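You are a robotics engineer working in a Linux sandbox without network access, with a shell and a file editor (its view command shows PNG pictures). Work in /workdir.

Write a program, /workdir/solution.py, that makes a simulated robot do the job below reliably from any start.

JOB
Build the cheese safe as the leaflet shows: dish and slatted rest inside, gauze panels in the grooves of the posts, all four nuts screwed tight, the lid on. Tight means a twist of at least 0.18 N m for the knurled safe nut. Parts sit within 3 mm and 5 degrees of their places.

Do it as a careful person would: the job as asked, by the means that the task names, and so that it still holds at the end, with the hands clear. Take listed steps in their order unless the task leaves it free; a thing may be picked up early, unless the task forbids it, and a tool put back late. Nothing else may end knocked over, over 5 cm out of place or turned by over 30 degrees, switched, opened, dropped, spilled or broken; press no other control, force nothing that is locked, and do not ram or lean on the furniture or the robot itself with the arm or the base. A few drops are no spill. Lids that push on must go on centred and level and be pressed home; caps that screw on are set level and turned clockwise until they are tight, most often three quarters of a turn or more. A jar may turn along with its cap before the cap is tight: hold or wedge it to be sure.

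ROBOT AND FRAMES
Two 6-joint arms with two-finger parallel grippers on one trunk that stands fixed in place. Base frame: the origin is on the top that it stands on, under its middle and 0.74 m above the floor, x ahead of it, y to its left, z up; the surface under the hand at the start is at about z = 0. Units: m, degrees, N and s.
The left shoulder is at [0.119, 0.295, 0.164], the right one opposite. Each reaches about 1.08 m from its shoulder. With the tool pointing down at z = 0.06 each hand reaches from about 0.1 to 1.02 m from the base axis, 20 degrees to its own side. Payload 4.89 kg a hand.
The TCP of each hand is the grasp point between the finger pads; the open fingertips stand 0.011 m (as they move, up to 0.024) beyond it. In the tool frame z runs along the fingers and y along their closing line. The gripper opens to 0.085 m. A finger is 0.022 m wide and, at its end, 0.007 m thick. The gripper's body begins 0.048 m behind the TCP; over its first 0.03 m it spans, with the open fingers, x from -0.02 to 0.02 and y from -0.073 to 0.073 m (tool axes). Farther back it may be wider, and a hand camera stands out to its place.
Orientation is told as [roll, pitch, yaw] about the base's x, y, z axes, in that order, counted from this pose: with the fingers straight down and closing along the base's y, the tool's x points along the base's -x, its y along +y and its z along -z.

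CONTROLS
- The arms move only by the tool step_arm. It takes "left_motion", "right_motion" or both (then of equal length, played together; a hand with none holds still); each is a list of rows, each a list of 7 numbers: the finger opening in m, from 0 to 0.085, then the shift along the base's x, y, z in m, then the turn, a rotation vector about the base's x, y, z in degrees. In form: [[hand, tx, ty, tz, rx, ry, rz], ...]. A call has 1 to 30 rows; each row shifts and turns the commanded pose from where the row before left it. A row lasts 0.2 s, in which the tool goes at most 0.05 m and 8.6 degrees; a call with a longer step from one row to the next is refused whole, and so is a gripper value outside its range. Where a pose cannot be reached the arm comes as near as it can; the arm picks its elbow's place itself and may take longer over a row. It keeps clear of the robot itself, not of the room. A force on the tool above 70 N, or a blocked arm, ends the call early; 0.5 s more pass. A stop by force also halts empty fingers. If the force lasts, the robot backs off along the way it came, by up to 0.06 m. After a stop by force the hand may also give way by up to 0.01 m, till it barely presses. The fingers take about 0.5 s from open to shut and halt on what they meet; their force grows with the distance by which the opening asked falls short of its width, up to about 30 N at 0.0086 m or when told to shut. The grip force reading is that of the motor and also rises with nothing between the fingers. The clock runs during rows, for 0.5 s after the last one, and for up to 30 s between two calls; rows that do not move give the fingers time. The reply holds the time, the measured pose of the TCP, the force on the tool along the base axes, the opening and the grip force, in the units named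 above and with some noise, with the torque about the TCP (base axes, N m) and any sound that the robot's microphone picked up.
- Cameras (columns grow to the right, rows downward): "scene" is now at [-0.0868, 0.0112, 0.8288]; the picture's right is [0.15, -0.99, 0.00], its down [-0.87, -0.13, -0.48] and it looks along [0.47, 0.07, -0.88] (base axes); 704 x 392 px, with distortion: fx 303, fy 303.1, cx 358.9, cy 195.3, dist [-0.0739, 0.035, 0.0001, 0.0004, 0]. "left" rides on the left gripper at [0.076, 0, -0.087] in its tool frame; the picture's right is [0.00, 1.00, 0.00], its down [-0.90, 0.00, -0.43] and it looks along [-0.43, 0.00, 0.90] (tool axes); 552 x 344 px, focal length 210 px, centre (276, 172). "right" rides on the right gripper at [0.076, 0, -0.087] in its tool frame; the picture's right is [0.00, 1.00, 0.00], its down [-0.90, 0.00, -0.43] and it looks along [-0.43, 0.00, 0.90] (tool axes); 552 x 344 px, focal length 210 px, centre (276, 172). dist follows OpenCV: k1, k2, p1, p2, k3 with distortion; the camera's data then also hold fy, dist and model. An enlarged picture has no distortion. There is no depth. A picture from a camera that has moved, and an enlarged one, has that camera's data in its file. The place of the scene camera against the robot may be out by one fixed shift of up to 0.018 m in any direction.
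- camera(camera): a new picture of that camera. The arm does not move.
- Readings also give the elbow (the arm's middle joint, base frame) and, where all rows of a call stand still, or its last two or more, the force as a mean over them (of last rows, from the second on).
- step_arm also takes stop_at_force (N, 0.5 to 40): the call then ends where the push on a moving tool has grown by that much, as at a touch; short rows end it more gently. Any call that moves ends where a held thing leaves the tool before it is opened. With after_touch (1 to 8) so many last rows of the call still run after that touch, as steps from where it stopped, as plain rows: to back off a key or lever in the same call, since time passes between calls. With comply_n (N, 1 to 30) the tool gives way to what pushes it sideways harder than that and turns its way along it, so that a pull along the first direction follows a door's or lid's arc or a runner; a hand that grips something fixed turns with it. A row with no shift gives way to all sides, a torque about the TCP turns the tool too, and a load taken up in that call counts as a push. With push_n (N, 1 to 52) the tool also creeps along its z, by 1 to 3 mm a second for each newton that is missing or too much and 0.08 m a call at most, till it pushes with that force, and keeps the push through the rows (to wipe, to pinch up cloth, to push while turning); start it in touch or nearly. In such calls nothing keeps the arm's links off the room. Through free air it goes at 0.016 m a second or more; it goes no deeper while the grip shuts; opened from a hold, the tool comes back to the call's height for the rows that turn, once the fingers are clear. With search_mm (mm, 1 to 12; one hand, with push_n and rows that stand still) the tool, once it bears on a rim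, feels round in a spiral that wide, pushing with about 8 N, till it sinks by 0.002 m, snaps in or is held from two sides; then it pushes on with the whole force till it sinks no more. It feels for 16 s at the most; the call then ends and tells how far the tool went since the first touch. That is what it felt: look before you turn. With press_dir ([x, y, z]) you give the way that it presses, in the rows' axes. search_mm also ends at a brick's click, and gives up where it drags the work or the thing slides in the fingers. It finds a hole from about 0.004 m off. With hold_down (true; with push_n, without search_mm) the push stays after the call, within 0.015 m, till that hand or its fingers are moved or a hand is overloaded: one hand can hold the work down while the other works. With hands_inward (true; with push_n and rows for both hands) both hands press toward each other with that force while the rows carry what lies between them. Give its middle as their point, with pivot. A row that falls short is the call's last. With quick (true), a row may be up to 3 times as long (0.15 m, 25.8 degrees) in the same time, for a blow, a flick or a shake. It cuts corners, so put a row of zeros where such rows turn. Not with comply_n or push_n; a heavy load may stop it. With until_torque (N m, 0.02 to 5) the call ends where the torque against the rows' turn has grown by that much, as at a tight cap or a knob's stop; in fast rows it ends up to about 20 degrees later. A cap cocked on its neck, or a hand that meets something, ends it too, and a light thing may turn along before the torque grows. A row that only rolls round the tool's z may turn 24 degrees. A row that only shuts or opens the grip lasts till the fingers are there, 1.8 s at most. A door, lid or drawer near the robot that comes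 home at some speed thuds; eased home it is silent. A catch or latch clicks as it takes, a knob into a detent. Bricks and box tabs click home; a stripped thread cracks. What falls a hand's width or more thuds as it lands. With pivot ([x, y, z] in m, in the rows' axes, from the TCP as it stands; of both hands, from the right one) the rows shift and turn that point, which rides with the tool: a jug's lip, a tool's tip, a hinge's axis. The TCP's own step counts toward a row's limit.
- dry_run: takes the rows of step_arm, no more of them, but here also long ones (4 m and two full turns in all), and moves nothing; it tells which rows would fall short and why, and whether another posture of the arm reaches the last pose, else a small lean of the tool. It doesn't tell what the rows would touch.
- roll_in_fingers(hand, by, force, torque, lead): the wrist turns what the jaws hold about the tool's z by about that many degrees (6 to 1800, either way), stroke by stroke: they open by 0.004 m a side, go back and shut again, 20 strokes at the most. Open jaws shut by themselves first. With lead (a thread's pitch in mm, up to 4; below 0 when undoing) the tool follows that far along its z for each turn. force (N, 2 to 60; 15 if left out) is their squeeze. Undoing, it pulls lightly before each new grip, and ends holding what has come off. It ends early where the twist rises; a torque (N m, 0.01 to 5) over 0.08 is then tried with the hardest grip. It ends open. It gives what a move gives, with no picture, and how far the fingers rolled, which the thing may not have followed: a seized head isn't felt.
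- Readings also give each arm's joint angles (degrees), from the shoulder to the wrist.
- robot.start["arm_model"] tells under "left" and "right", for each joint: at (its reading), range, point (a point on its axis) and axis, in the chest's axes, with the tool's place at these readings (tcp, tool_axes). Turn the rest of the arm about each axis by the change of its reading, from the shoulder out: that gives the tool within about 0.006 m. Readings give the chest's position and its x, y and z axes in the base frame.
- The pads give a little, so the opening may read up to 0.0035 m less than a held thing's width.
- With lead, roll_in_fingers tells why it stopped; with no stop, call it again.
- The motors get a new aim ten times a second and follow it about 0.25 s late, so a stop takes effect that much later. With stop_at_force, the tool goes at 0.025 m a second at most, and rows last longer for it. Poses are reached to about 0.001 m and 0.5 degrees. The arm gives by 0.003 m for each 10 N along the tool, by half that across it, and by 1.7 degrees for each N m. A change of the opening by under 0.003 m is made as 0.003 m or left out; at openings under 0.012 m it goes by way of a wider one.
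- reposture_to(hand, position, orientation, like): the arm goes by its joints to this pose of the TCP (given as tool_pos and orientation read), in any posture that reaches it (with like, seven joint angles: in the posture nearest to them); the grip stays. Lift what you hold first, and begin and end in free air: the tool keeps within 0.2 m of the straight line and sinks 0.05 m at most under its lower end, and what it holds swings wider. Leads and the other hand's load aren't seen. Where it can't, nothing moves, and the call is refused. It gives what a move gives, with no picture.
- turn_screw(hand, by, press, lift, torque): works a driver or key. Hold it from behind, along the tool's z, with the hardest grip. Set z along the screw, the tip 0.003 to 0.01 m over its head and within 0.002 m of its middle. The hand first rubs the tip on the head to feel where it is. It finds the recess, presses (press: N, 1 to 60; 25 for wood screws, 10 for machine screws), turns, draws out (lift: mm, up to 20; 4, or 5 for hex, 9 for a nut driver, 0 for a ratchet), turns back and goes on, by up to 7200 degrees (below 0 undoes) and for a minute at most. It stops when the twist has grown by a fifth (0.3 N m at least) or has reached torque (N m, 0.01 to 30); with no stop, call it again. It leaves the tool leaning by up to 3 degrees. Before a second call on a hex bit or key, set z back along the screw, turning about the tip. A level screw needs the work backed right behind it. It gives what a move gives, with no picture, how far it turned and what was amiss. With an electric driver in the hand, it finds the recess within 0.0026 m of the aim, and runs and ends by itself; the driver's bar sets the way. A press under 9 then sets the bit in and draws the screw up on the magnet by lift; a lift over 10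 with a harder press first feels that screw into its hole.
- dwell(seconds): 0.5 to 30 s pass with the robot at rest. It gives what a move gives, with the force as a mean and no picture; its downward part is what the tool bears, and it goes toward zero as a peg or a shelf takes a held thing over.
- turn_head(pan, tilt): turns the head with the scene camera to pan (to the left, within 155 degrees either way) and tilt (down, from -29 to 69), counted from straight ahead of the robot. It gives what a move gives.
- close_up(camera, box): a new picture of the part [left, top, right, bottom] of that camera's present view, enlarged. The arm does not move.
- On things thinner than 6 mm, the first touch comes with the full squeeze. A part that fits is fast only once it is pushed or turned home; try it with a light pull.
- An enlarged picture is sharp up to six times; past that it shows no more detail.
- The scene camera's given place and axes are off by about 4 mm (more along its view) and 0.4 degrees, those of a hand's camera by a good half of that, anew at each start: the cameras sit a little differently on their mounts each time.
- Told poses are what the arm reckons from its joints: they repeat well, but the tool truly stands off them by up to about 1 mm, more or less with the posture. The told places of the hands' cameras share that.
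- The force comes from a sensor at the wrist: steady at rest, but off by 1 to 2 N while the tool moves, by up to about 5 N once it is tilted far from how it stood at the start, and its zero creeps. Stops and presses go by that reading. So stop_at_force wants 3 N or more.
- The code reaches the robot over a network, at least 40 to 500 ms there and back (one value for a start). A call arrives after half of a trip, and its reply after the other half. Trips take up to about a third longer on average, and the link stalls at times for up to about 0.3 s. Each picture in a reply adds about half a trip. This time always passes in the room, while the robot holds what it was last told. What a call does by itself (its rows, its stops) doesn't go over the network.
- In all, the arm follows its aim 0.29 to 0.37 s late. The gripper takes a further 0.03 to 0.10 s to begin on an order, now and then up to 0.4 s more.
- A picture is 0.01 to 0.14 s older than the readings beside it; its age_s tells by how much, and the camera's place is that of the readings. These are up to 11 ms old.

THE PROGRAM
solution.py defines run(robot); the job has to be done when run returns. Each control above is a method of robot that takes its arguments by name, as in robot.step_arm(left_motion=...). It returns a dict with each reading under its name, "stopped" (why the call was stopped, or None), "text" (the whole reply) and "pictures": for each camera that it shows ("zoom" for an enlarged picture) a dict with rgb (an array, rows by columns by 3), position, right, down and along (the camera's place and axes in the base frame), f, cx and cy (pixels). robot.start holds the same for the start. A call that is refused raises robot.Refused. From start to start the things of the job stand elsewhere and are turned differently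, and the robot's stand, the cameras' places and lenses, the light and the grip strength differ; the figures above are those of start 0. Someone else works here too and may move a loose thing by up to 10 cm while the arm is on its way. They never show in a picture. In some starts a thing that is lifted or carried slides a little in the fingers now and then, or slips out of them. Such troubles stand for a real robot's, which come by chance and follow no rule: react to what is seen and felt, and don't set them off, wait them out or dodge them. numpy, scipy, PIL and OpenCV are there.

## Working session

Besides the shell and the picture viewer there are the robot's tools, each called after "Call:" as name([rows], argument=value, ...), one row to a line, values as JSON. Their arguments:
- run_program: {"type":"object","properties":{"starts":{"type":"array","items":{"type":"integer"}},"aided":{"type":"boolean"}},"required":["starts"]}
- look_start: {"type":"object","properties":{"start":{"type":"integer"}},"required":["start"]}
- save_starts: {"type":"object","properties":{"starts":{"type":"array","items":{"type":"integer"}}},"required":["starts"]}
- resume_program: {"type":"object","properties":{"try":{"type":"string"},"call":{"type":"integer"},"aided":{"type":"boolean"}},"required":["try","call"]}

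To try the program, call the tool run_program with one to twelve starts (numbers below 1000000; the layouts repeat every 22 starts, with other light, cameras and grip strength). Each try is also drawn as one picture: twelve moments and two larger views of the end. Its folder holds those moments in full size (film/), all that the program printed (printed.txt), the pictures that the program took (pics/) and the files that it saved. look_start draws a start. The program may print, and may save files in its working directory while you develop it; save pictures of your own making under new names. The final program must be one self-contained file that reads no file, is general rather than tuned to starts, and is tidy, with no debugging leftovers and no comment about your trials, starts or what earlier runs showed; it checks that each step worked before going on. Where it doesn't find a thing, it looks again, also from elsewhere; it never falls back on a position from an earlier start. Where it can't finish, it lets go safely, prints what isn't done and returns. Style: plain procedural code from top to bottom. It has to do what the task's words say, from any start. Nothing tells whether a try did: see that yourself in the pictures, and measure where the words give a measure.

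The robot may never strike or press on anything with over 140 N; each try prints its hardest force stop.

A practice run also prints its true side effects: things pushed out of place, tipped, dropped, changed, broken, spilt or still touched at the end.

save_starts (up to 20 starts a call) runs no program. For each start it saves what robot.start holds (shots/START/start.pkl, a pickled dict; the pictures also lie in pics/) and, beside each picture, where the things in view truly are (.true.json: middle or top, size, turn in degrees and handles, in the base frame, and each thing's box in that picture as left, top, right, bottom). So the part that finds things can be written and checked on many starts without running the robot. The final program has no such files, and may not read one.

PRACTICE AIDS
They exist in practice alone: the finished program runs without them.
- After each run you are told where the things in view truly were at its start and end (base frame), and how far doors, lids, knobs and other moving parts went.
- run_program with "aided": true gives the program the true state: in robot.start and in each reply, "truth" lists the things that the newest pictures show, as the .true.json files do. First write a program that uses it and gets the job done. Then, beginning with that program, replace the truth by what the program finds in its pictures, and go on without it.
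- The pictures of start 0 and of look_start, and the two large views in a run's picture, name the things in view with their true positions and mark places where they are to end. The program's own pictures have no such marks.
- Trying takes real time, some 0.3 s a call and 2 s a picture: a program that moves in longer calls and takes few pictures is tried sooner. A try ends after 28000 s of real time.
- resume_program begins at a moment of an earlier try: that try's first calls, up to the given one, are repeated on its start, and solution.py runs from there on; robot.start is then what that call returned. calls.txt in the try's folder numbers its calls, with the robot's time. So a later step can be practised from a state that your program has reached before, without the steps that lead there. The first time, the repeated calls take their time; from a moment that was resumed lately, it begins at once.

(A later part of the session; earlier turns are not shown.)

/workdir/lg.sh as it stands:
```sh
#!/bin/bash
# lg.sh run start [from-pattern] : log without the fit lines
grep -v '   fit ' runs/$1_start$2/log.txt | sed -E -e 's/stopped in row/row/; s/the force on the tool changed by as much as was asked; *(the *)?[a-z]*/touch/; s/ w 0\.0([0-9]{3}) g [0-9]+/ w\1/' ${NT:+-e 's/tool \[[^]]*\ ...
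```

```bash
cd /workdir && for s in 278 279 280 281 282 283 284 285 286 287 288 289; do echo "== $s"; grep -E "RESULT|MODE|lever plan|shove plan|HARD|SLIP|Error|NO LAY|NOT FLAT" runs/041_start$s/log.txt | cut -c1-190; done
```

```text
== 278
 193.9 MODE 1
 193.9 RESULT no plan mode 1
 193.9 MODE 2
 193.9 RESULT no plan mode 2
 193.9 MODE 0
 193.9 RESULT no plan mode 0
 193.9 MODE 1
 193.9 RESULT no plan mode 1
 193.9 MODE 2
 193.9 RESULT no plan mode 2
 193.9 MODE 0
 193.9 RESULT no plan mode 0
 193.9 MODE 1
 193.9 RESULT no plan mode 1
 193.9 MODE 2
 193.9 RESULT no plan mode 2
== 279
 169.5 MODE 0
 169.5 lever plan right short 2 cost 2.20 [6.3e+01 6.9e+01 1.2e-02] length 0.109 stop [146.8 -79.5 26.9 | 0.7 -30.2 -91.0] touch [229.4 -169.4 31.7 | 21.4 -0.3 44.3]
 257.9 RESULT levered mode 0
 266.9 RESULT tilt 90 mode 0
 266.9 MODE 1
 266.9 lever plan left short 2 cost 1.64 [7.1e+01 7.7e+01 1.2e-02] length 0.109 stop [165.8 -171.9 25.6 | -0.7 -45.5 -8.9] touch [270.6 -105.4 30.9 | -22.0 -0.7 -54.3]
 337.2 RESULT TROUBLE mode 1 the fingers did not get hold of the short 2
 352.6 RESULT tilt 88 mode 1
 352.6 MODE 2
 352.6 RESULT no plan mode 2
 352.6 MODE 0
 352.6 lever plan left short 2 cost 1.46 [6.3e+01 6.9e+01 1.2e-02] length 0.109 stop [149.9 -159.2 25.7 | 1.0 -31.3 -10.5] touch [251.9 -92.3 32.5 | -20.5 -0.3 -55.0]
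 432.3 RESULT TROUBLE mode 0 the fingers did not get hold of the short 2
 461.9 RESULT tilt 89 mode 0
== 280
 145.1 MODE 0
 145.1 lever plan left short 2 cost 1.53 [6.3e+01 6.9e+01 1.2e-02] length 0.109 stop [145.5 -36.6 28.2 | 0.4 -29.7 45.8] touch [229.7 50.8 31.1 | -22.3 0.3 -44.0]
 205.1 RESULT TROUBLE mode 0 the fingers did not get hold of the short 2
 222.4 RESULT tilt 89 mode 0
 222.4 MODE 1
 222.4 lever plan left short 2 cost 2.42 [7.1e+01 7.7e+01 1.2e-02] length 0.109 stop [244.6 -40.4 26.0 | -0.7 -44.2 -178.7] touch [150.6 40.8 30.6 | 22.2 0.9 -134.2]
 314.6 RESULT levered mode 1
 321.3 RESULT tilt 90 mode 1
 362.1 MODE 2
 362.1 RESULT no plan mode 2
 362.1 MODE 0
 362.1 lever plan left short 2 cost 2.30 [6.3e+01 6.9e+01 1.2e-02] length 0.109 stop [164.3 12.2 28.1 | 0.4 -30.0 46.6] touch [286.2 19.7 31.2 | 22.2 -0.3 91.8]
 440.7 RESULT TROUBLE mode 0 the fingers did not get hold of the short 2
 480.3 RESULT tilt 90 mode 0
== 281
 167.5 MODE 2
 167.5 RESULT no plan mode 2
 167.5 MODE 0
 167.5 lever plan right short 2 cost 2.60 [6.3e+01 6.9e+01 1.2e-02] length 0.109 stop [129.9 -47.4 27.7 | 0.1 -30.3 -90.0] touch [213.6 -136.3 31.9 | 21.7 0.2 45.0]
 274.9 RESULT levered mode 0
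 283.3 RESULT tilt 90 mode 0
 283.3 MODE 1
 283.3 lever plan left short 2 cost 1.22 [7.1e+01 7.7e+01 1.2e-02] length 0.109 stop [125.3 -129.2 25.1 | 0.0 -45.0 -0.7] touch [219.0 -47.7 30.2 | -22.0 0.0 -45.7]
 283.3 shove plan left short 2 [251.2 -16.2 24.4 | 0.1 -0.3 -45.7] [-0.021 -0.021  0.   ]
 316.4 RESULT shoved
 322.2 MODE 1
 322.2 lever plan left short 2 cost 1.24 [7.1e+01 7.7e+01 1.2e-02] length 0.109 stop [125.6 -130.5 27.3 | -0.8 -44.2 0.5] touch [218.6 -48.0 30.3 | -23.0 0.1 -45.1]
 336.9 RESULT TROUBLE mode 1 the right arm has no clear way
 358.3 RESULT tilt 89 mode 1
 358.3 MODE 2
 358.3 RESULT no plan mode 2
 358.3 MODE 0
 358.3 lever plan right short 2 cost 2.20 [6.3e+01 6.9e+01 1.2e-02] length 0.109 stop [133.5 -29.4 26.2 | 0.6 -29.5 -90.6] touch [216.7 -118.8 29.8 | 22.0 -0.7 44.7]
 468.0 RESULT levered mode 0
 475.6 RESULT tilt 90 mode 0
== 282
 148.5 MODE 0
 148.5 lever plan right short 2 cost 2.17 [6.3e+01 6.9e+01 1.2e-02] length 0.109 stop [136.0 58.1 27.2 | -0.2 -30.0 -44.1] touch [223.1 -26.5 30.8 | 22.0 0.2 45.8]
 202.0 RESULT TROUBLE mode 0 the fingers did not get hold of the short 2
 219.4 RESULT tilt 89 mode 0
 219.4 MODE 1
 219.4 lever plan left short 2 cost 2.01 [7.1e+01 7.7e+01 1.2e-02] length 0.109 stop [254.6 -46.4 25.5 | 0.6 -45.9 -179.4] touch [160.6 34.6 31.5 | 21.6 -0.9 -134.0]
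 289.0 RESULT TROUBLE mode 1 the fingers did not get hold of the short 2
 298.6 RESULT tilt 90 mode 1
 298.6 MODE 2
 298.6 RESULT no plan mode 2
 298.6 MODE 0
 298.6 lever plan right short 2 cost 2.18 [6.3e+01 6.9e+01 1.2e-02] length 0.109 stop [145.0 49.6 27.2 | 0.3 -29.8 -44.4] touch [232.0 -35.1 30.3 | 22.2 -0.2 45.8]
 376.2 RESULT TROUBLE mode 0 the fingers did not get hold of the short 2
 393.0 RESULT tilt 89 mode 0
 393.0 MODE 1
 393.0 lever plan left short 2 cost 2.02 [7.1e+01 7.7e+01 1.2e-02] length 0.109 stop [264.5 -55.3 25.6 | 1.3 -45.8 -179.8] touch [170.2 25.6 30.7 | 22.1 -1.3 -133.9]
 466.5 RESULT TROUBLE mode 1 the fingers did not get hold of the short 2
 476.8 RESULT tilt 90 mode 1
== 283
 156.0 MODE 2
 156.0 RESULT no plan mode 2
 156.0 MODE 0
 156.0 lever plan right short 2 cost 1.44 [6.3e+01 6.9e+01 1.2e-02] length 0.109 stop [268.5 -145.1 26.4 | -0.5 -30.2 -134.0] touch [146.5 -150.3 30.9 | -21.5 -0.2 90.7]
 245.9 RESULT TROUBLE mode 0 the fingers did not get hold of the short 2
 280.7 RESULT tilt 89 mode 0
 280.7 MODE 1
 280.7 lever plan right short 2 cost 1.25 [7.1e+01 7.7e+01 1.2e-02] length 0.109 stop [260.8 -141.5 27.4 | 1.7 -44.7 -136.1] touch [136.7 -148.8 30.2 | -23.1 0.6 90.1]
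 346.4 RESULT TROUBLE mode 1 the fingers did not get hold of the short 2
 386.8 RESULT tilt 90 mode 1
 386.8 MODE 2
 386.8 RESULT no plan mode 2
 386.8 MODE 0
 386.8 lever plan right short 2 cost 1.44 [6.3e+01 6.9e+01 1.2e-02] length 0.109 stop [268.0 -144.9 26.9 | 0.7 -30.5 -135.6] touch [145.9 -148.1 30.5 | -22.0 0.8 89.8]
 462.8 RESULT TROUBLE mode 0 the fingers did not get hold of the short 2
== 284
 181.4 MODE 2
 181.4 RESULT no plan mode 2
 181.4 MODE 0
 181.4 lever plan left short 2 cost 1.55 [6.3e+01 6.9e+01 1.2e-02] length 0.109 stop [145.1 9.7 28.6 | 0.6 -29.9 89.9] touch [228.5 99.0 31.2 | -22.4 0.3 -44.8]
 300.0 RESULT levered mode 0
 308.9 RESULT tilt 89 mode 0
 308.9 MODE 1
 308.9 lever plan right short 2 cost 1.86 [7.1e+01 7.7e+01 1.2e-02] length 0.109 stop [171.9 89.6 26.6 | 0.9 -45.1 -16.6] touch [238.3 -15.3 31.0 | 22.4 -0.5 29.0]
 408.9 RESULT levered mode 1
 418.3 RESULT tilt 0 mode 1
== 285
 178.4 MODE 0
 178.4 lever plan left long 1 cost 1.53 [6.3e+01 6.9e+01 1.2e-02] length 0.109 stop [141.8 -38.3 28.4 | -0.1 -29.4 46.7] touch [225.2 49.9 30.9 | -22.6 -0.1 -43.4]
 199.3 RESULT TROUBLE mode 0 the long 1 is not where it was
 239.4 RESULT tilt 89 mode 0
 239.4 MODE 1
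 239.4 lever plan left long 1 cost 1.27 [7.1e+01 7.7e+01 1.2e-02] length 0.109 stop [167.4 13.6 24.7 | -1.3 -45.3 92.6] touch [247.3 108.6 31.8 | -21.1 -0.4 -43.4]
 330.4 RESULT levered mode 1
 338.9 RESULT tilt 0 mode 1
 364.7 RESULT TROUBLE mode 2 the left arm has no clear way
 396.3 RESULT tilt 0 mode 2
== 286
 170.1 MODE 0
 170.1 lever plan left long 1 cost 2.46 [6.3e+01 6.9e+01 1.2e-02] length 0.175 stop [163.8 -126.3 28.9 | 11.8 -5.1 34.0] touch [293.5 5.9 48.0 | -17.5 -4.0 -46.3]
 261.3 RESULT levered mode 0
 269.7 RESULT tilt 90 mode 0
 330.8 MODE 1
 330.8 lever plan left long 1 cost 1.71 [7.1e+01 7.7e+01 1.2e-02] length 0.109 stop [139.3 63.4 24.4 | -0.1 -45.7 82.8] touch [232.9 144.9 30.7 | -21.5 0.4 -52.3]
 424.0 RESULT levered mode 1
 432.4 RESULT tilt 0 mode 1
== 287
 152.6 MODE 1
 152.6 lever plan right long 1 cost 2.29 [7.1e+01 7.7e+01 1.2e-02] length 0.175 stop [107.2 128.6 28.0 | -0.3 -29.6 1.6] touch [246.1 1.7 31.2 | 22.1 0.4 46.5]
 242.1 RESULT levered mode 1
 249.0 RESULT tilt 90 mode 1
 329.1 MODE 2
 329.1 lever plan right long 1 cost 1.59 [ 8.6e+01  7.8e+01 -2.0e-02] length 0.175 stop [201.6 164.0 46.9 | -30.0 0.0 -38.0] touch [218.9 -28.8 52.5 | 22.0 0.0 7.0]
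 329.1 shove plan right long 1 [184.7 249.2 45.5 | -0.7 -0.3 7.0] [ 0.012 -0.099 -0.   ]
 360.8 RESULT TROUBLE mode 2 the right arm has no clear way
 369.3 RESULT tilt 90 mode 2
 369.3 MODE 0
 369.3 lever plan left long 1 cost 1.44 [6.3e+01 6.9e+01 1.2e-02] length 0.109 stop [238.6 157.6 47.8 | 0.0 -30.0 -172.9] touch [118.2 142.6 51.4 | 22.0 0.0 -82.9]
 369.3 shove plan left long 1 [264.8 160.9 46.0 | -0.2 -0.3 7.1] [-0.03  -0.004 -0.   ]
 393.4 RESULT TROUBLE mode 0 the long 1 is not where it was
 426.1 RESULT tilt 90 mode 0
== 288
 160.1 MODE 2
 160.1 RESULT no plan mode 2
 160.1 MODE 0
 160.1 lever plan left short 2 cost 1.46 [6.3e+01 6.9e+01 1.2e-02] length 0.109 stop [294.1 149.7 27.6 | -1.1 -30.7 -179.3] touch [172.8 149.3 32.6 | 21.3 0.9 -89.8]
 263.2 RESULT TROUBLE mode 0 the fingers did not get hold of the short 2
 285.6 RESULT tilt 89 mode 0
 285.6 MODE 1
 285.6 lever plan left short 2 cost 1.28 [7.1e+01 7.7e+01 1.2e-02] length 0.109 stop [296.4 149.4 28.5 | -1.4 -43.5 -178.8] touch [172.3 148.7 30.5 | 23.5 1.0 -89.7]
 374.5 RESULT levered mode 1
 383.1 RESULT tilt 0 mode 1
== 289
 148.0 MODE 1
 148.0 lever plan right short 2 cost 1.71 [7.1e+01 7.7e+01 1.2e-02] length 0.109 stop [89.7 176.4 26.2 | 0.2 -45.0 -0.2] touch [213.7 176.4 31.2 | 22.0 -0.2 90.0]
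 205.8 RESULT TROUBLE mode 1 the fingers did not get hold of the short 2
 249.5 RESULT tilt 89 mode 1
 249.5 MODE 2
 249.5 RESULT no plan mode 2
 249.5 MODE 0
 249.5 lever plan left short 2 cost 1.43 [6.3e+01 6.9e+01 1.2e-02] length 0.109 stop [251.8 150.3 28.3 | -0.7 -29.7 135.4] touch [129.7 153.8 30.5 | 22.6 0.2 -89.9]
 334.5 RESULT TROUBLE mode 0 the fingers did not get hold of the short 2
 360.2 RESULT tilt 90 mode 0
 360.2 MODE 1
 360.2 lever plan left short 2 cost 1.19 [7.1e+01 7.7e+01 1.2e-02] length 0.109 stop [224.7 146.6 25.5 | 0.0 -45.0 135.1] touch [100.8 153.6 30.7 | 22.0 0.0 -89.9]
 360.2 shove plan left short 2 [248.6 153.4 25.0 | 1.1 -0.1 0.1] [-0.03 -0.    0.  ]
 373.5 RESULT TROUBLE mode 1 the left arm has no clear way
 387.9 RESULT tilt 90 mode 1
 387.9 MODE 2
 387.9 RESULT no plan mode 2
 387.9 MODE 0
 387.9 lever plan left short 2 cost 1.82 [6.3e+01 6.9e+01 1.2e-02] length 0.109 stop [252.5 128.8 27.0 | 0.1 -29.6 135.0] touch [130.4 132.3 30.1 | 22.2 -0.4 -89.9]
 481.9 RESULT TROUBLE mode 0 the fingers did not get hold of the short 2
```

```bash
cd /workdir && for s in 280 282; do echo "== $s"; NT=1 W=210 ./lg.sh 041 $s "MODE" | grep -E "chunk|STATE|lever|closed|RESULT|STOP|at grasp|SLIP" | sed -E 's/STATE short 2 \[[^]]*\] \[[^]]*\]//' | head -75; done
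```

```text
== 280
 145.1 lever plan left short 2 cost 1.53 [6.3e+01 6.9e+01 1.2e-02] length 0.109 stop [145.5 -36.6 28.2 | 0.4 -29.7 45.8] touch [229.7 50.8 31.1 | -22.3 0.3 -44.0]
 169.1 STOP row 14 (right hand): touch [145.0 -37.6 26.1 | -0.1 -30.4 46.4] F [-1.2, 2.3, 0.8] T [-0.28, -0.14, -0.14] w000 
 170.4 at grasp short 2 [-1.2 -0.1 -2.3 | 0.0 -0.2 -0.3] F [-1.2, 2.4, 0.3] T [-0.29, -0.14, -0.16] w000
 180.1 STOP row 14 (left hand): touch [233.2 54.4 29.4 | -21.8 -0.2 -44.0] F [1.6, -0.4, 0.9] T [0.06, 0.23, -0.05] w300 
 181.4 at grasp short 2 [-0.0 -0.6 -2.4 | -0.2 -0.1 -0.0] F [1.9, -0.2, 0.2] T [0.02, 0.27, -0.06] w300
 184.3 STOP row 11 (left hand): touch [220.9 42.6 29.9 | -21.5 -0.2 -43.9] F [1.6, -0.7, 0.3] T [0.1, 0.24, -0.05] w300 
 184.3 lever touch [0.7 -10.8 4.4 | -0.5 -0.1 -0.1] F [1.6, -0.7, 0.3] T [0.1, 0.24, -0.05] w300 stop tool [144.4 -38.5 28.0 | -0.1 -30.4 46.4] F [-1.4, 2.2, 1.9] T [-0.3, -0.12, -0.16] w 0.0000 g 22
 186.2 chunk 0 lag [-0.2 1.1 -1.5 | -0.1 -0.0 -0.2] F [5.8, 2.9, 0.1] T [0.13, 0.23, -0.12] w308 | stop F [-5.3, -1.8, 3.7] None 
 186.2  TRUE [([0.186, 0.005, 0.012], -44.0, 80)]
 188.2 chunk 6 lag [-0.7 0.7 -2.6 | -0.3 -0.2 0.1] F [6.7, 4.6, 2.2] T [0.16, 0.33, -0.31] w308 | stop F [-5.4, -1.8, 3.8] None 
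 188.2  TRUE [([0.183, 0.002, 0.024], -44.0, 66)]
 190.3 chunk 12 lag [-0.6 0.2 -4.0 | -0.5 -0.1 0.0] F [10.4, 6.6, 4.1] T [0.22, 0.21, -0.44] w308 | stop F [-10.5, -7.6, 9.0] None 
 190.3  TRUE [([0.178, -0.003, 0.036], -44.0, 51)]
 192.3 chunk 18 lag [-0.1 -0.1 -0.6 | 0.1 -0.1 0.0] F [4.5, -1.1, 0.5] T [0.14, 0.23, -0.48] w308 | stop F [-1.3, 2.2, 0.7] None 
 192.3  TRUE [([0.174, -0.006, 0.05], -44.0, 27)]
 194.4 chunk 24 lag [0.2 -0.1 -0.6 | 0.2 -0.1 0.0] F [4.3, -1.1, 0.6] T [0.14, 0.22, -0.47] w300 | stop F [-1.2, 2.1, 0.7] None 
 194.4  TRUE [([0.169, -0.011, 0.053], -44.0, 16)]
 196.5 chunk 30 lag [-0.2 0.1 -0.4 | 0.1 0.1 0.2] F [3.6, -0.2, -0.3] T [0.0, 0.44, -0.22] w300 | stop F [-1.4, 1.9, 0.6] None 
 196.5  TRUE [([0.169, -0.012, 0.053], -44.0, 16)]
 198.6 chunk 36 lag [0.3 -0.5 -0.0 | 0.1 0.1 0.1] F [1.9, -0.5, 0.1] T [0.08, 0.28, -0.06] w300 | stop F [-1.2, 2.1, 0.5] None 
 198.6  TRUE [([0.169, -0.012, 0.053], -44.0, 15)]
 198.6 levered F [1.9, -0.5, 0.1] T [0.08, 0.28, -0.06] w300 stop tool [144.6 -38.5 27.5 | -0.2 -30.4 46.4] F [-1.2, 2.1, 0.5] T [-0.28, -0.13, -0.13] w 0.0000 g 24
 198.6  TRUE [([0.169, -0.012, 0.053], -44.0, 15)]
 199.9 closed F [4.4, 2.0, -0.2] T [0.38, 0.0, -0.05] w080
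 205.1 RESULT TROUBLE mode 0 the fingers did not get hold of the short 2
 222.4  TRUE [([0.202, 0.022, 0.003], -44.0, 90)]
 222.4 RESULT tilt 89 mode 0
 222.4 lever plan left short 2 cost 2.42 [7.1e+01 7.7e+01 1.2e-02] length 0.109 stop [244.6 -40.4 26.0 | -0.7 -44.2 -178.7] touch [150.6 40.8 30.6 | 22.2 0.9 -134.2]
 249.2 STOP row 14 (right hand): touch [245.6 -40.2 24.8 | -0.3 -44.7 -178.7] F [1.5, -0.9, 0.9] T [0.07, 0.2, -0.07] w000 
 250.6 at grasp short 2 [-1.8 0.2 -2.9 | -0.2 0.2 -0.2] F [1.6, -1.0, -0.4] T [0.1, 0.21, -0.09] w000
 262.2 STOP row 14 (left hand): touch [147.6 45.2 29.5 | 22.3 0.1 -134.0] F [-0.1, 0.4, 0.7] T [-0.08, 0.06, -0.03] w300 
 263.5 at grasp short 2 [0.6 0.2 -2.4 | -0.3 -0.0 -0.0] F [-0.1, 0.6, 0.5] T [-0.09, 0.04, -0.04] w300
 266.3 STOP row 11 (left hand): touch [159.4 33.6 29.9 | 22.1 0.2 -134.0] F [0.0, 0.1, 0.5] T [-0.03, 0.05, -0.03] w300 
 266.3 lever touch [0.3 9.8 4.4 | -0.0 0.0 0.0] F [0.0, 0.1, 0.5] T [-0.03, 0.05, -0.03] w300 stop tool [247.0 -40.8 27.8 | -0.3 -44.7 -178.7] F [2.0, -1.4, 1.6] T [0.04, 0.21, -0.05] w 0.0000 g 24
 268.2 chunk 0 lag [0.1 -0.7 -1.0 | 0.2 0.2 -0.1] F [-2.5, 3.7, 1.3] T [0.13, 0.16, 0.0] w304 | stop F [4.6, -3.9, 5.2] None 
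 268.2  TRUE [([0.211, 0.014, 0.012], -43.0, 90)]
 270.2 chunk 6 lag [-0.3 -1.0 -2.3 | 0.2 0.2 0.0] F [-3.2, 3.8, 2.8] T [0.17, 0.26, 0.0] w304 | stop F [6.0, -5.8, 3.9] None 
 270.2  TRUE [([0.214, 0.011, 0.024], -43.0, 90)]
 272.3 chunk 12 lag [0.1 -0.5 -3.7 | 0.5 0.1 -0.3] F [-5.8, 6.4, 7.2] T [0.24, 0.31, -0.03] w304 | stop F [7.2, -6.8, 1.2] None 
 272.3  TRUE [([0.218, 0.007, 0.034], -43.0, 90)]
 274.5 chunk 18 lag [-0.2 0.4 -0.4 | -0.1 -0.2 -0.1] F [-0.1, 0.4, 1.4] T [0.08, 0.19, -0.08] w300 | stop F [1.8, -0.9, -0.5] None 
 274.5  TRUE [([0.224, 0.001, 0.045], -44.0, 90)]
 276.6 chunk 24 lag [-0.0 0.3 -0.7 | -0.1 -0.1 0.0] F [0.1, 0.0, 1.2] T [0.09, 0.19, -0.07] w300 | stop F [1.6, -1.0, -0.8] None 
 276.6  TRUE [([0.231, -0.004, 0.052], -45.0, 90)]
 278.6 chunk 30 lag [-0.5 0.3 -0.8 | -0.1 -0.2 -0.1] F [0.3, -0.1, 1.9] T [0.15, 0.25, -0.08] w300 | stop F [1.6, -1.0, -1.1] None 
 278.6  TRUE [([0.236, -0.009, 0.054], -45.0, 90)]
 280.8 chunk 36 lag [-0.4 -0.1 -0.8 | -0.0 -0.0 -0.0] F [0.3, 0.1, 1.0] T [0.03, 0.17, -0.06] w300 | stop F [1.6, -0.6, -1.1] None 
 280.8  TRUE [([0.236, -0.009, 0.054], -45.0, 90)]
 282.8 chunk 42 lag [-0.4 -0.7 -0.6 | -0.0 -0.1 -0.0] F [0.1, 0.2, 0.3] T [-0.03, 0.06, -0.01] w300 | stop F [1.6, -0.9, -1.0] None 
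 282.8  TRUE [([0.236, -0.009, 0.054], -45.0, 90)]
 282.8 levered F [0.1, 0.2, 0.3] T [-0.03, 0.06, -0.01] w300 stop tool [247.0 -40.5 27.2 | -0.3 -44.7 -178.7] F [1.6, -0.9, -1.0] T [0.09, 0.28, -0.08] w 0.0000 g 24
 282.8  TRUE [([0.236, -0.009, 0.054], -45.0, 90)]
 284.4 closed F [-2.4, 2.5, 1.6] T [0.23, 0.26, -0.02] w076
 311.4 STOP row 11 (left hand): touch [195.8 85.7 125.8 | -0.7 0.0 -45.2] F [0.0, -0.2, 1.3] T [0.06, 0.1, 0.03] w061 
 314.6 RESULT levered mode 1
 321.3  TRUE [([0.178, 0.101, 0.054], 45.0, 90)]
 321.3 RESULT tilt 90 mode 1
 337.8 at grasp short 2 [-0.3 -0.3 0.0 | -0.0 0.4 0.1] F [0.7, 0.2, 1.1] T [-0.07, -0.05, 0.1] w220
 339.1 closed F [0.7, 0.2, 1.1] T [-0.07, -0.08, 0.1] w061
 362.1  TRUE [([0.237, 0.018, 0.003], 2.0, 90)]
 362.1 RESULT no plan mode 2
 362.1 lever plan left short 2 cost 2.30 [6.3e+01 6.9e+01 1.2e-02] length 0.109 stop [164.3 12.2 28.1 | 0.4 -30.0 46.6] touch [286.2 19.7 31.2 | 22.2 -0.3 91.8]
 408.1 at grasp short 2 [-0.0 0.8 -0.2 | -0.2 0.0 -0.3] F [-0.9, 2.5, 0.7] T [-0.28, -0.12, -0.11] w000
 416.8 STOP row 14 (left hand): touch [291.1 19.1 29.5 | 22.0 -0.5 91.9] F [1.6, -0.4, 1.3] T [-0.01, 0.24, 0.03] w304 
 418.1 at grasp short 2 [0.6 0.7 -2.1 | 0.0 -0.3 -0.3] F [2.0, -0.2, 0.8] T [0.03, 0.23, 0.02] w304
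 420.9 STOP row 11 (left hand): touch [276.2 18.0 30.6 | 22.0 -0.5 91.9] F [2.9, 0.0, 0.0] T [0.02, 0.25, 0.03] w304 
 420.9 lever touch [1.1 9.1 3.4 | 0.0 -0.3 -0.3] F [2.9, 0.0, 0.0] T [0.02, 0.25, 0.03] w304 stop tool [162.4 12.0 26.4 | 0.6 -30.0 46.9] F [-2.2, 1.8, 0.8] T [-0.23, -0.12, -0.11] w 0.0000 g 24
 431.6 levered F [2.6, -0.3, 3.4] T [0.03, 0.24, 0.02] w336 stop tool [162.5 12.0 26.4 | 0.5 -30.0 47.0] F [-2.3, 2.3, 0.7] T [-0.28, -0.17, -0.14] w 0.0000 g 24
 431.6  TRUE [([0.191, 0.016, 0.054], 0.0, 90)]
 433.1 closed F [2.6, 0.9, 3.9] T [0.08, 0.29, 0.0] w239
 440.7 RESULT TROUBLE mode 0 the fingers did not get hold of the short 2
 480.3  TRUE [([0.244, 0.017, 0.003], 1.0, 90)]
 480.3 RESULT tilt 90 mode 0
== 282
 148.5 lever plan right short 2 cost 2.17 [6.3e+01 6.9e+01 1.2e-02] length 0.109 stop [136.0 58.1 27.2 | -0.2 -30.0 -44.1] touch [223.1 -26.5 30.8 | 22.0 0.2 45.8]
 165.8 STOP row 15 (left hand): touch [136.2 57.1 26.0 | 0.1 -30.3 -44.2] F [0.6, 0.0, -1.3] T [-0.08, 0.0, -0.03] w000 
 167.1 at grasp short 2 [-1.3 -0.1 -2.0 | -0.0 -0.3 -0.0] F [0.8, 0.1, -2.2] T [-0.11, -0.02, -0.03] w000
 177.4 STOP row 14 (right hand): touch [226.2 -29.7 29.7 | 22.5 0.1 45.9] F [0.1, -1.7, 1.1] T [0.19, -0.02, -0.02] w304 
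 178.7 at grasp short 2 [-0.2 0.8 -2.1 | -0.3 -0.2 0.2] F [0.3, -1.4, 0.4] T [0.16, 0.01, -0.01] w304
 181.3 STOP row 10 (right hand): touch [216.7 -19.6 30.8 | 22.5 0.1 45.9] F [0.4, -1.0, 0.3] T [0.13, 0.03, 0.01] w304 
 181.3 lever touch [-1.0 8.2 3.1 | -0.3 -0.2 0.2] F [0.4, -1.0, 0.3] T [0.13, 0.03, 0.01] w304 stop tool [135.2 57.9 28.1 | 0.1 -30.3 -44.2] F [0.7, -0.4, -0.4] T [-0.03, 0.03, -0.03] w 0.0000 g 14
 183.3 chunk 0 lag [-0.1 -0.9 -0.9 | 0.4 -0.1 -0.1] F [2.9, -4.0, 0.6] T [0.06, -0.05, -0.01] w311 | stop F [-2.6, 3.0, 1.2] None 
 183.3  TRUE [([0.181, 0.016, 0.012], 136.0, 90)]
 185.3 chunk 6 lag [-0.8 -0.9 -2.4 | 0.3 0.0 0.0] F [3.9, -6.7, 2.2] T [0.11, -0.09, -0.07] w311 | stop F [-3.5, 3.8, 1.5] None 
 185.3  TRUE [([0.178, 0.019, 0.024], 136.0, 90)]
 187.3 chunk 12 lag [-0.6 -0.9 -2.8 | 0.3 -0.1 -0.1] F [6.5, -8.1, 2.5] T [0.18, 0.04, -0.05] w317 | stop F [-8.0, 8.8, 7.1] None 
 187.3  TRUE [([0.171, 0.025, 0.038], 136.0, 90)]
 189.3 chunk 18 lag [0.3 0.0 -0.1 | -0.0 0.1 0.2] F [0.8, -3.0, -0.9] T [0.28, 0.05, -0.17] w304 | stop F [0.8, -0.2, -1.2] None 
 189.3  TRUE [([0.168, 0.027, 0.049], 136.0, 90)]
 191.3 chunk 24 lag [0.1 -0.1 0.0 | -0.1 0.1 0.2] F [1.9, -2.6, -0.5] T [0.22, 0.1, -0.02] w304 | stop F [1.0, -0.2, -1.7] None 
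 191.3  TRUE [([0.163, 0.032, 0.053], 136.0, 90)]
 193.3 chunk 30 lag [0.1 -0.2 -0.0 | -0.2 0.3 -0.0] F [0.6, -2.2, -0.4] T [0.27, 0.05, -0.08] w304 | stop F [1.1, -0.2, -1.8] None 
 193.3  TRUE [([0.163, 0.032, 0.053], 136.0, 90)]
 195.3 chunk 36 lag [0.2 -0.1 0.4 | -0.2 0.2 0.1] F [0.4, -1.1, 0.1] T [0.13, 0.03, 0.01] w304 | stop F [1.0, -0.3, -1.8] None 
 195.3  TRUE [([0.163, 0.033, 0.053], 136.0, 90)]
 195.3 levered F [0.4, -1.1, 0.1] T [0.13, 0.03, 0.01] w304 stop tool [135.0 57.9 27.4 | 0.1 -30.3 -44.2] F [1.0, -0.3, -1.8] T [-0.03, 0.03, -0.03] w 0.0000 g 19
 195.3  TRUE [([0.163, 0.033, 0.053], 136.0, 90)]
 196.8 closed F [2.7, -3.0, 0.2] T [-0.08, -0.2, 0.01] w085
 202.0 RESULT TROUBLE mode 0 the fingers did not get hold of the short 2
 219.4  TRUE [([0.197, 0.0, 0.003], 136.0, 90)]
 219.4 RESULT tilt 89 mode 0
 219.4 lever plan left short 2 cost 2.01 [7.1e+01 7.7e+01 1.2e-02] length 0.109 stop [254.6 -46.4 25.5 | 0.6 -45.9 -179.4] touch [160.6 34.6 31.5 | 21.6 -0.9 -134.0]
 239.7 at grasp short 2 [-0.4 -0.1 -0.5 | 0.3 -0.2 -0.1] F [-1.2, -0.7, 2.3] T [0.07, -0.03, 0.0] w000
 253.6 at grasp short 2 [-0.1 0.4 -0.5 | -0.0 -0.1 -0.1] F [0.5, 0.1, -0.2] T [-0.01, 0.05, -0.01] w301
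 255.0 STOP row 3 (left hand): touch F [0.9, 0.0, -1.2] T [-0.04, 0.03, -0.02] w301 
 255.0 lever touch [-0.1 -3.9 0.3 | -0.1 -0.1 -0.1] F [0.9, 0.0, -1.2] T [-0.04, 0.03, -0.02] w301 stop tool [255.0 -45.7 24.8 | -0.1 -45.2 -178.8] F [-0.4, -0.4, 0.4] T [0.07, -0.03, 0.01] w 0.0000 g 19
 257.0 chunk 0 lag [0.0 -0.3 0.0 | 0.3 0.1 -0.0] F [0.9, -0.3, -2.2] T [-0.05, 0.0, -0.04] w301 | stop F [-0.6, -0.7, 0.1] None 
 257.0  TRUE [([0.197, 0.0, 0.003], 136.0, 90)]
 259.0 chunk 6 lag [0.0 -0.4 0.1 | 0.5 0.0 -0.1] F [1.2, -0.5, -3.1] T [-0.12, -0.09, -0.06] w301 | stop F [-0.6, -0.4, 0.2] None 
 259.0  TRUE [([0.197, 0.0, 0.003], 136.0, 90)]
 261.0 chunk 12 lag [0.1 0.5 0.2 | 0.3 0.1 0.2] F [1.6, -0.1, -3.3] T [-0.22, -0.11, -0.14] w301 | stop F [-0.7, -0.7, 0.4] None 
 261.0  TRUE [([0.197, 0.0, 0.003], 136.0, 90)]
 263.0 chunk 18 lag [-0.0 0.4 -0.0 | 0.3 0.0 0.2] F [1.2, -0.1, -3.4] T [-0.22, -0.19, -0.12] w301 | stop F [-0.6, -0.1, 0.4] None 
 263.0  TRUE [([0.197, 0.0, 0.003], 136.0, 90)]
 265.0 chunk 24 lag [0.1 -0.2 0.2 | 0.3 0.0 0.2] F [1.3, -0.1, -3.6] T [-0.25, -0.2, -0.13] w301 | stop F [-0.5, -0.4, 0.2] None 
 265.0  TRUE [([0.197, 0.0, 0.003], 136.0, 90)]
 267.0 chunk 30 lag [-0.5 -0.1 0.2 | 0.3 0.1 0.1] F [1.6, -0.2, -3.2] T [-0.2, -0.15, -0.13] w301 | stop F [-0.6, -0.5, 0.3] None 
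 267.0  TRUE [([0.197, 0.0, 0.003], 136.0, 90)]
 269.0 chunk 36 lag [-0.5 0.2 0.5 | 0.1 0.1 0.3] F [0.8, 0.0, -2.6] T [-0.13, -0.04, -0.05] w301 | stop F [-0.6, -0.5, 0.4] None 
 269.0  TRUE [([0.197, 0.0, 0.003], 136.0, 90)]
 271.0 chunk 42 lag [-0.5 0.0 0.1 | 0.1 0.3 0.3] F [0.4, 0.3, -1.0] T [-0.06, 0.02, -0.02] w301 | stop F [-0.6, -0.5, 0.5] None 
 271.0  TRUE [([0.197, 0.0, 0.003], 136.0, 90)]
 271.0 levered F [0.4, 0.3, -1.0] T [-0.06, 0.02, -0.02] w301 stop tool [254.9 -45.7 24.8 | -0.1 -45.2 -178.8] F [-0.6, -0.5, 0.5] T [0.1, -0.06, -0.02] w 0.0000 g 19
 271.0  TRUE [([0.197, 0.0, 0.003], 136.0, 90)]
 272.3 closed F [0.4, 0.1, -0.9] T [-0.02, 0.02, -0.01] w000
 289.0 RESULT TROUBLE mode 1 the fingers did not get hold of the short 2
 298.6  TRUE [([0.197, 0.0, 0.003], 136.0, 90)]
 298.6 RESULT tilt 90 mode 1
 298.6 RESULT no plan mode 2
 298.6 lever plan right short 2 cost 2.18 [6.3e+01 6.9e+01 1.2e-02] length 0.109 stop [145.0 49.6 27.2 | 0.3 -29.8 -44.4] touch [232.0 -35.1 30.3 | 22.2 -0.2 45.8]
 344.5 STOP row 14 (left hand): touch [145.3 46.6 25.9 | 0.5 -30.3 -43.8] F [1.1, -0.3, -0.9] T [-0.07, 0.03, -0.05] w000 
 345.8 at grasp short 2 [-1.4 -0.7 -3.0 | -0.3 -0.0 -0.2] F [1.0, 0.0, -1.7] T [-0.06, 0.04, -0.05] w000
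 355.6 STOP row 15 (right hand): touch [235.8 -38.1 29.6 | 21.7 0.2 46.1] F [0.2, -1.3, 0.9] T [0.19, -0.04, 0.01] w301 
 357.0 at grasp short 2 [-0.5 0.0 -1.8 | 0.4 -0.0 0.1] F [0.6, -1.4, 0.5] T [0.17, 0.03, 0.01] w301
 359.5 STOP row 10 (right hand): touch [227.0 -28.9 30.6 | 21.7 0.2 46.1] F [0.2, -1.5, 0.5] T [0.19, -0.01, -0.01] w301 
 359.5 lever touch [-1.0 6.4 2.7 | 0.4 -0.0 0.1] F [0.2, -1.5, 0.5] T [0.19, -0.01, -0.01] w301 stop tool [144.1 47.4 28.2 | 0.5 -30.3 -43.8] F [0.8, 0.0, -0.3] T [-0.09, 0.0, -0.07] w 0.0000 g 19
 369.6 levered F [0.6, -1.4, 0.5] T [0.17, 0.03, 0.02] w301 stop tool [144.2 47.5 27.6 | 0.5 -30.3 -43.8] F [0.7, -0.2, -2.1] T [-0.06, -0.02, -0.03] w 0.0000 g 19
 369.6  TRUE [([0.172, 0.023, 0.053], 137.0, 90)]
 371.0 closed F [2.1, -3.7, 0.1] T [-0.01, -0.2, 0.02] w085
 376.2 RESULT TROUBLE mode 0 the fingers did not get hold of the short 2
 393.0  TRUE [([0.207, -0.01, 0.003], 136.0, 90)]
 393.0 RESULT tilt 89 mode 0
 393.0 lever plan left short 2 cost 2.02 [7.1e+01 7.7e+01 1.2e-02] length 0.109 stop [264.5 -55.3 25.6 | 1.3 -45.8 -179.8] touch [170.2 25.6 30.7 | 22.1 -1.3 -133.9]
 415.4 at grasp short 2 [-0.5 0.2 -0.5 | 0.3 -0.0 -0.1] F [-1.5, -0.9, 4.3] T [0.1, 0.01, 0.01] w000
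 429.1 STOP row 14 (left hand): touch [166.8 28.4 29.1 | 22.1 0.0 -134.1] F [0.7, 0.1, -1.1] T [-0.07, 0.03, -0.03] w301 
 430.4 at grasp short 2 [-0.4 0.2 -1.4 | -0.1 -0.2 0.2] F [0.6, 0.0, -1.6] T [-0.04, 0.01, -0.02] w301
 433.0 STOP row 10 (left hand): touch [176.9 18.2 30.0 | 22.1 0.0 -134.1] F [0.8, 0.0, -1.9] T [-0.06, 0.02, -0.04] w301 
 433.0 lever touch [-0.5 8.2 4.0 | -0.1 -0.2 0.2] F [0.8, 0.0, -1.9] T [-0.06, 0.02, -0.04] w301 stop tool [266.5 -55.6 26.8 | -0.2 -45.0 -178.5] F [0.3, -1.9, 2.8] T [0.14, 0.03, -0.03] w 0.0000 g 18
 444.2 levered F [0.5, 0.4, 2.1] T [-0.05, 0.02, -0.02] w340 stop tool [266.1 -55.4 26.0 | -0.2 -45.0 -178.5] F [-0.2, -1.4, -0.3] T [0.14, -0.02, -0.04] w 0.0000 g 19
```

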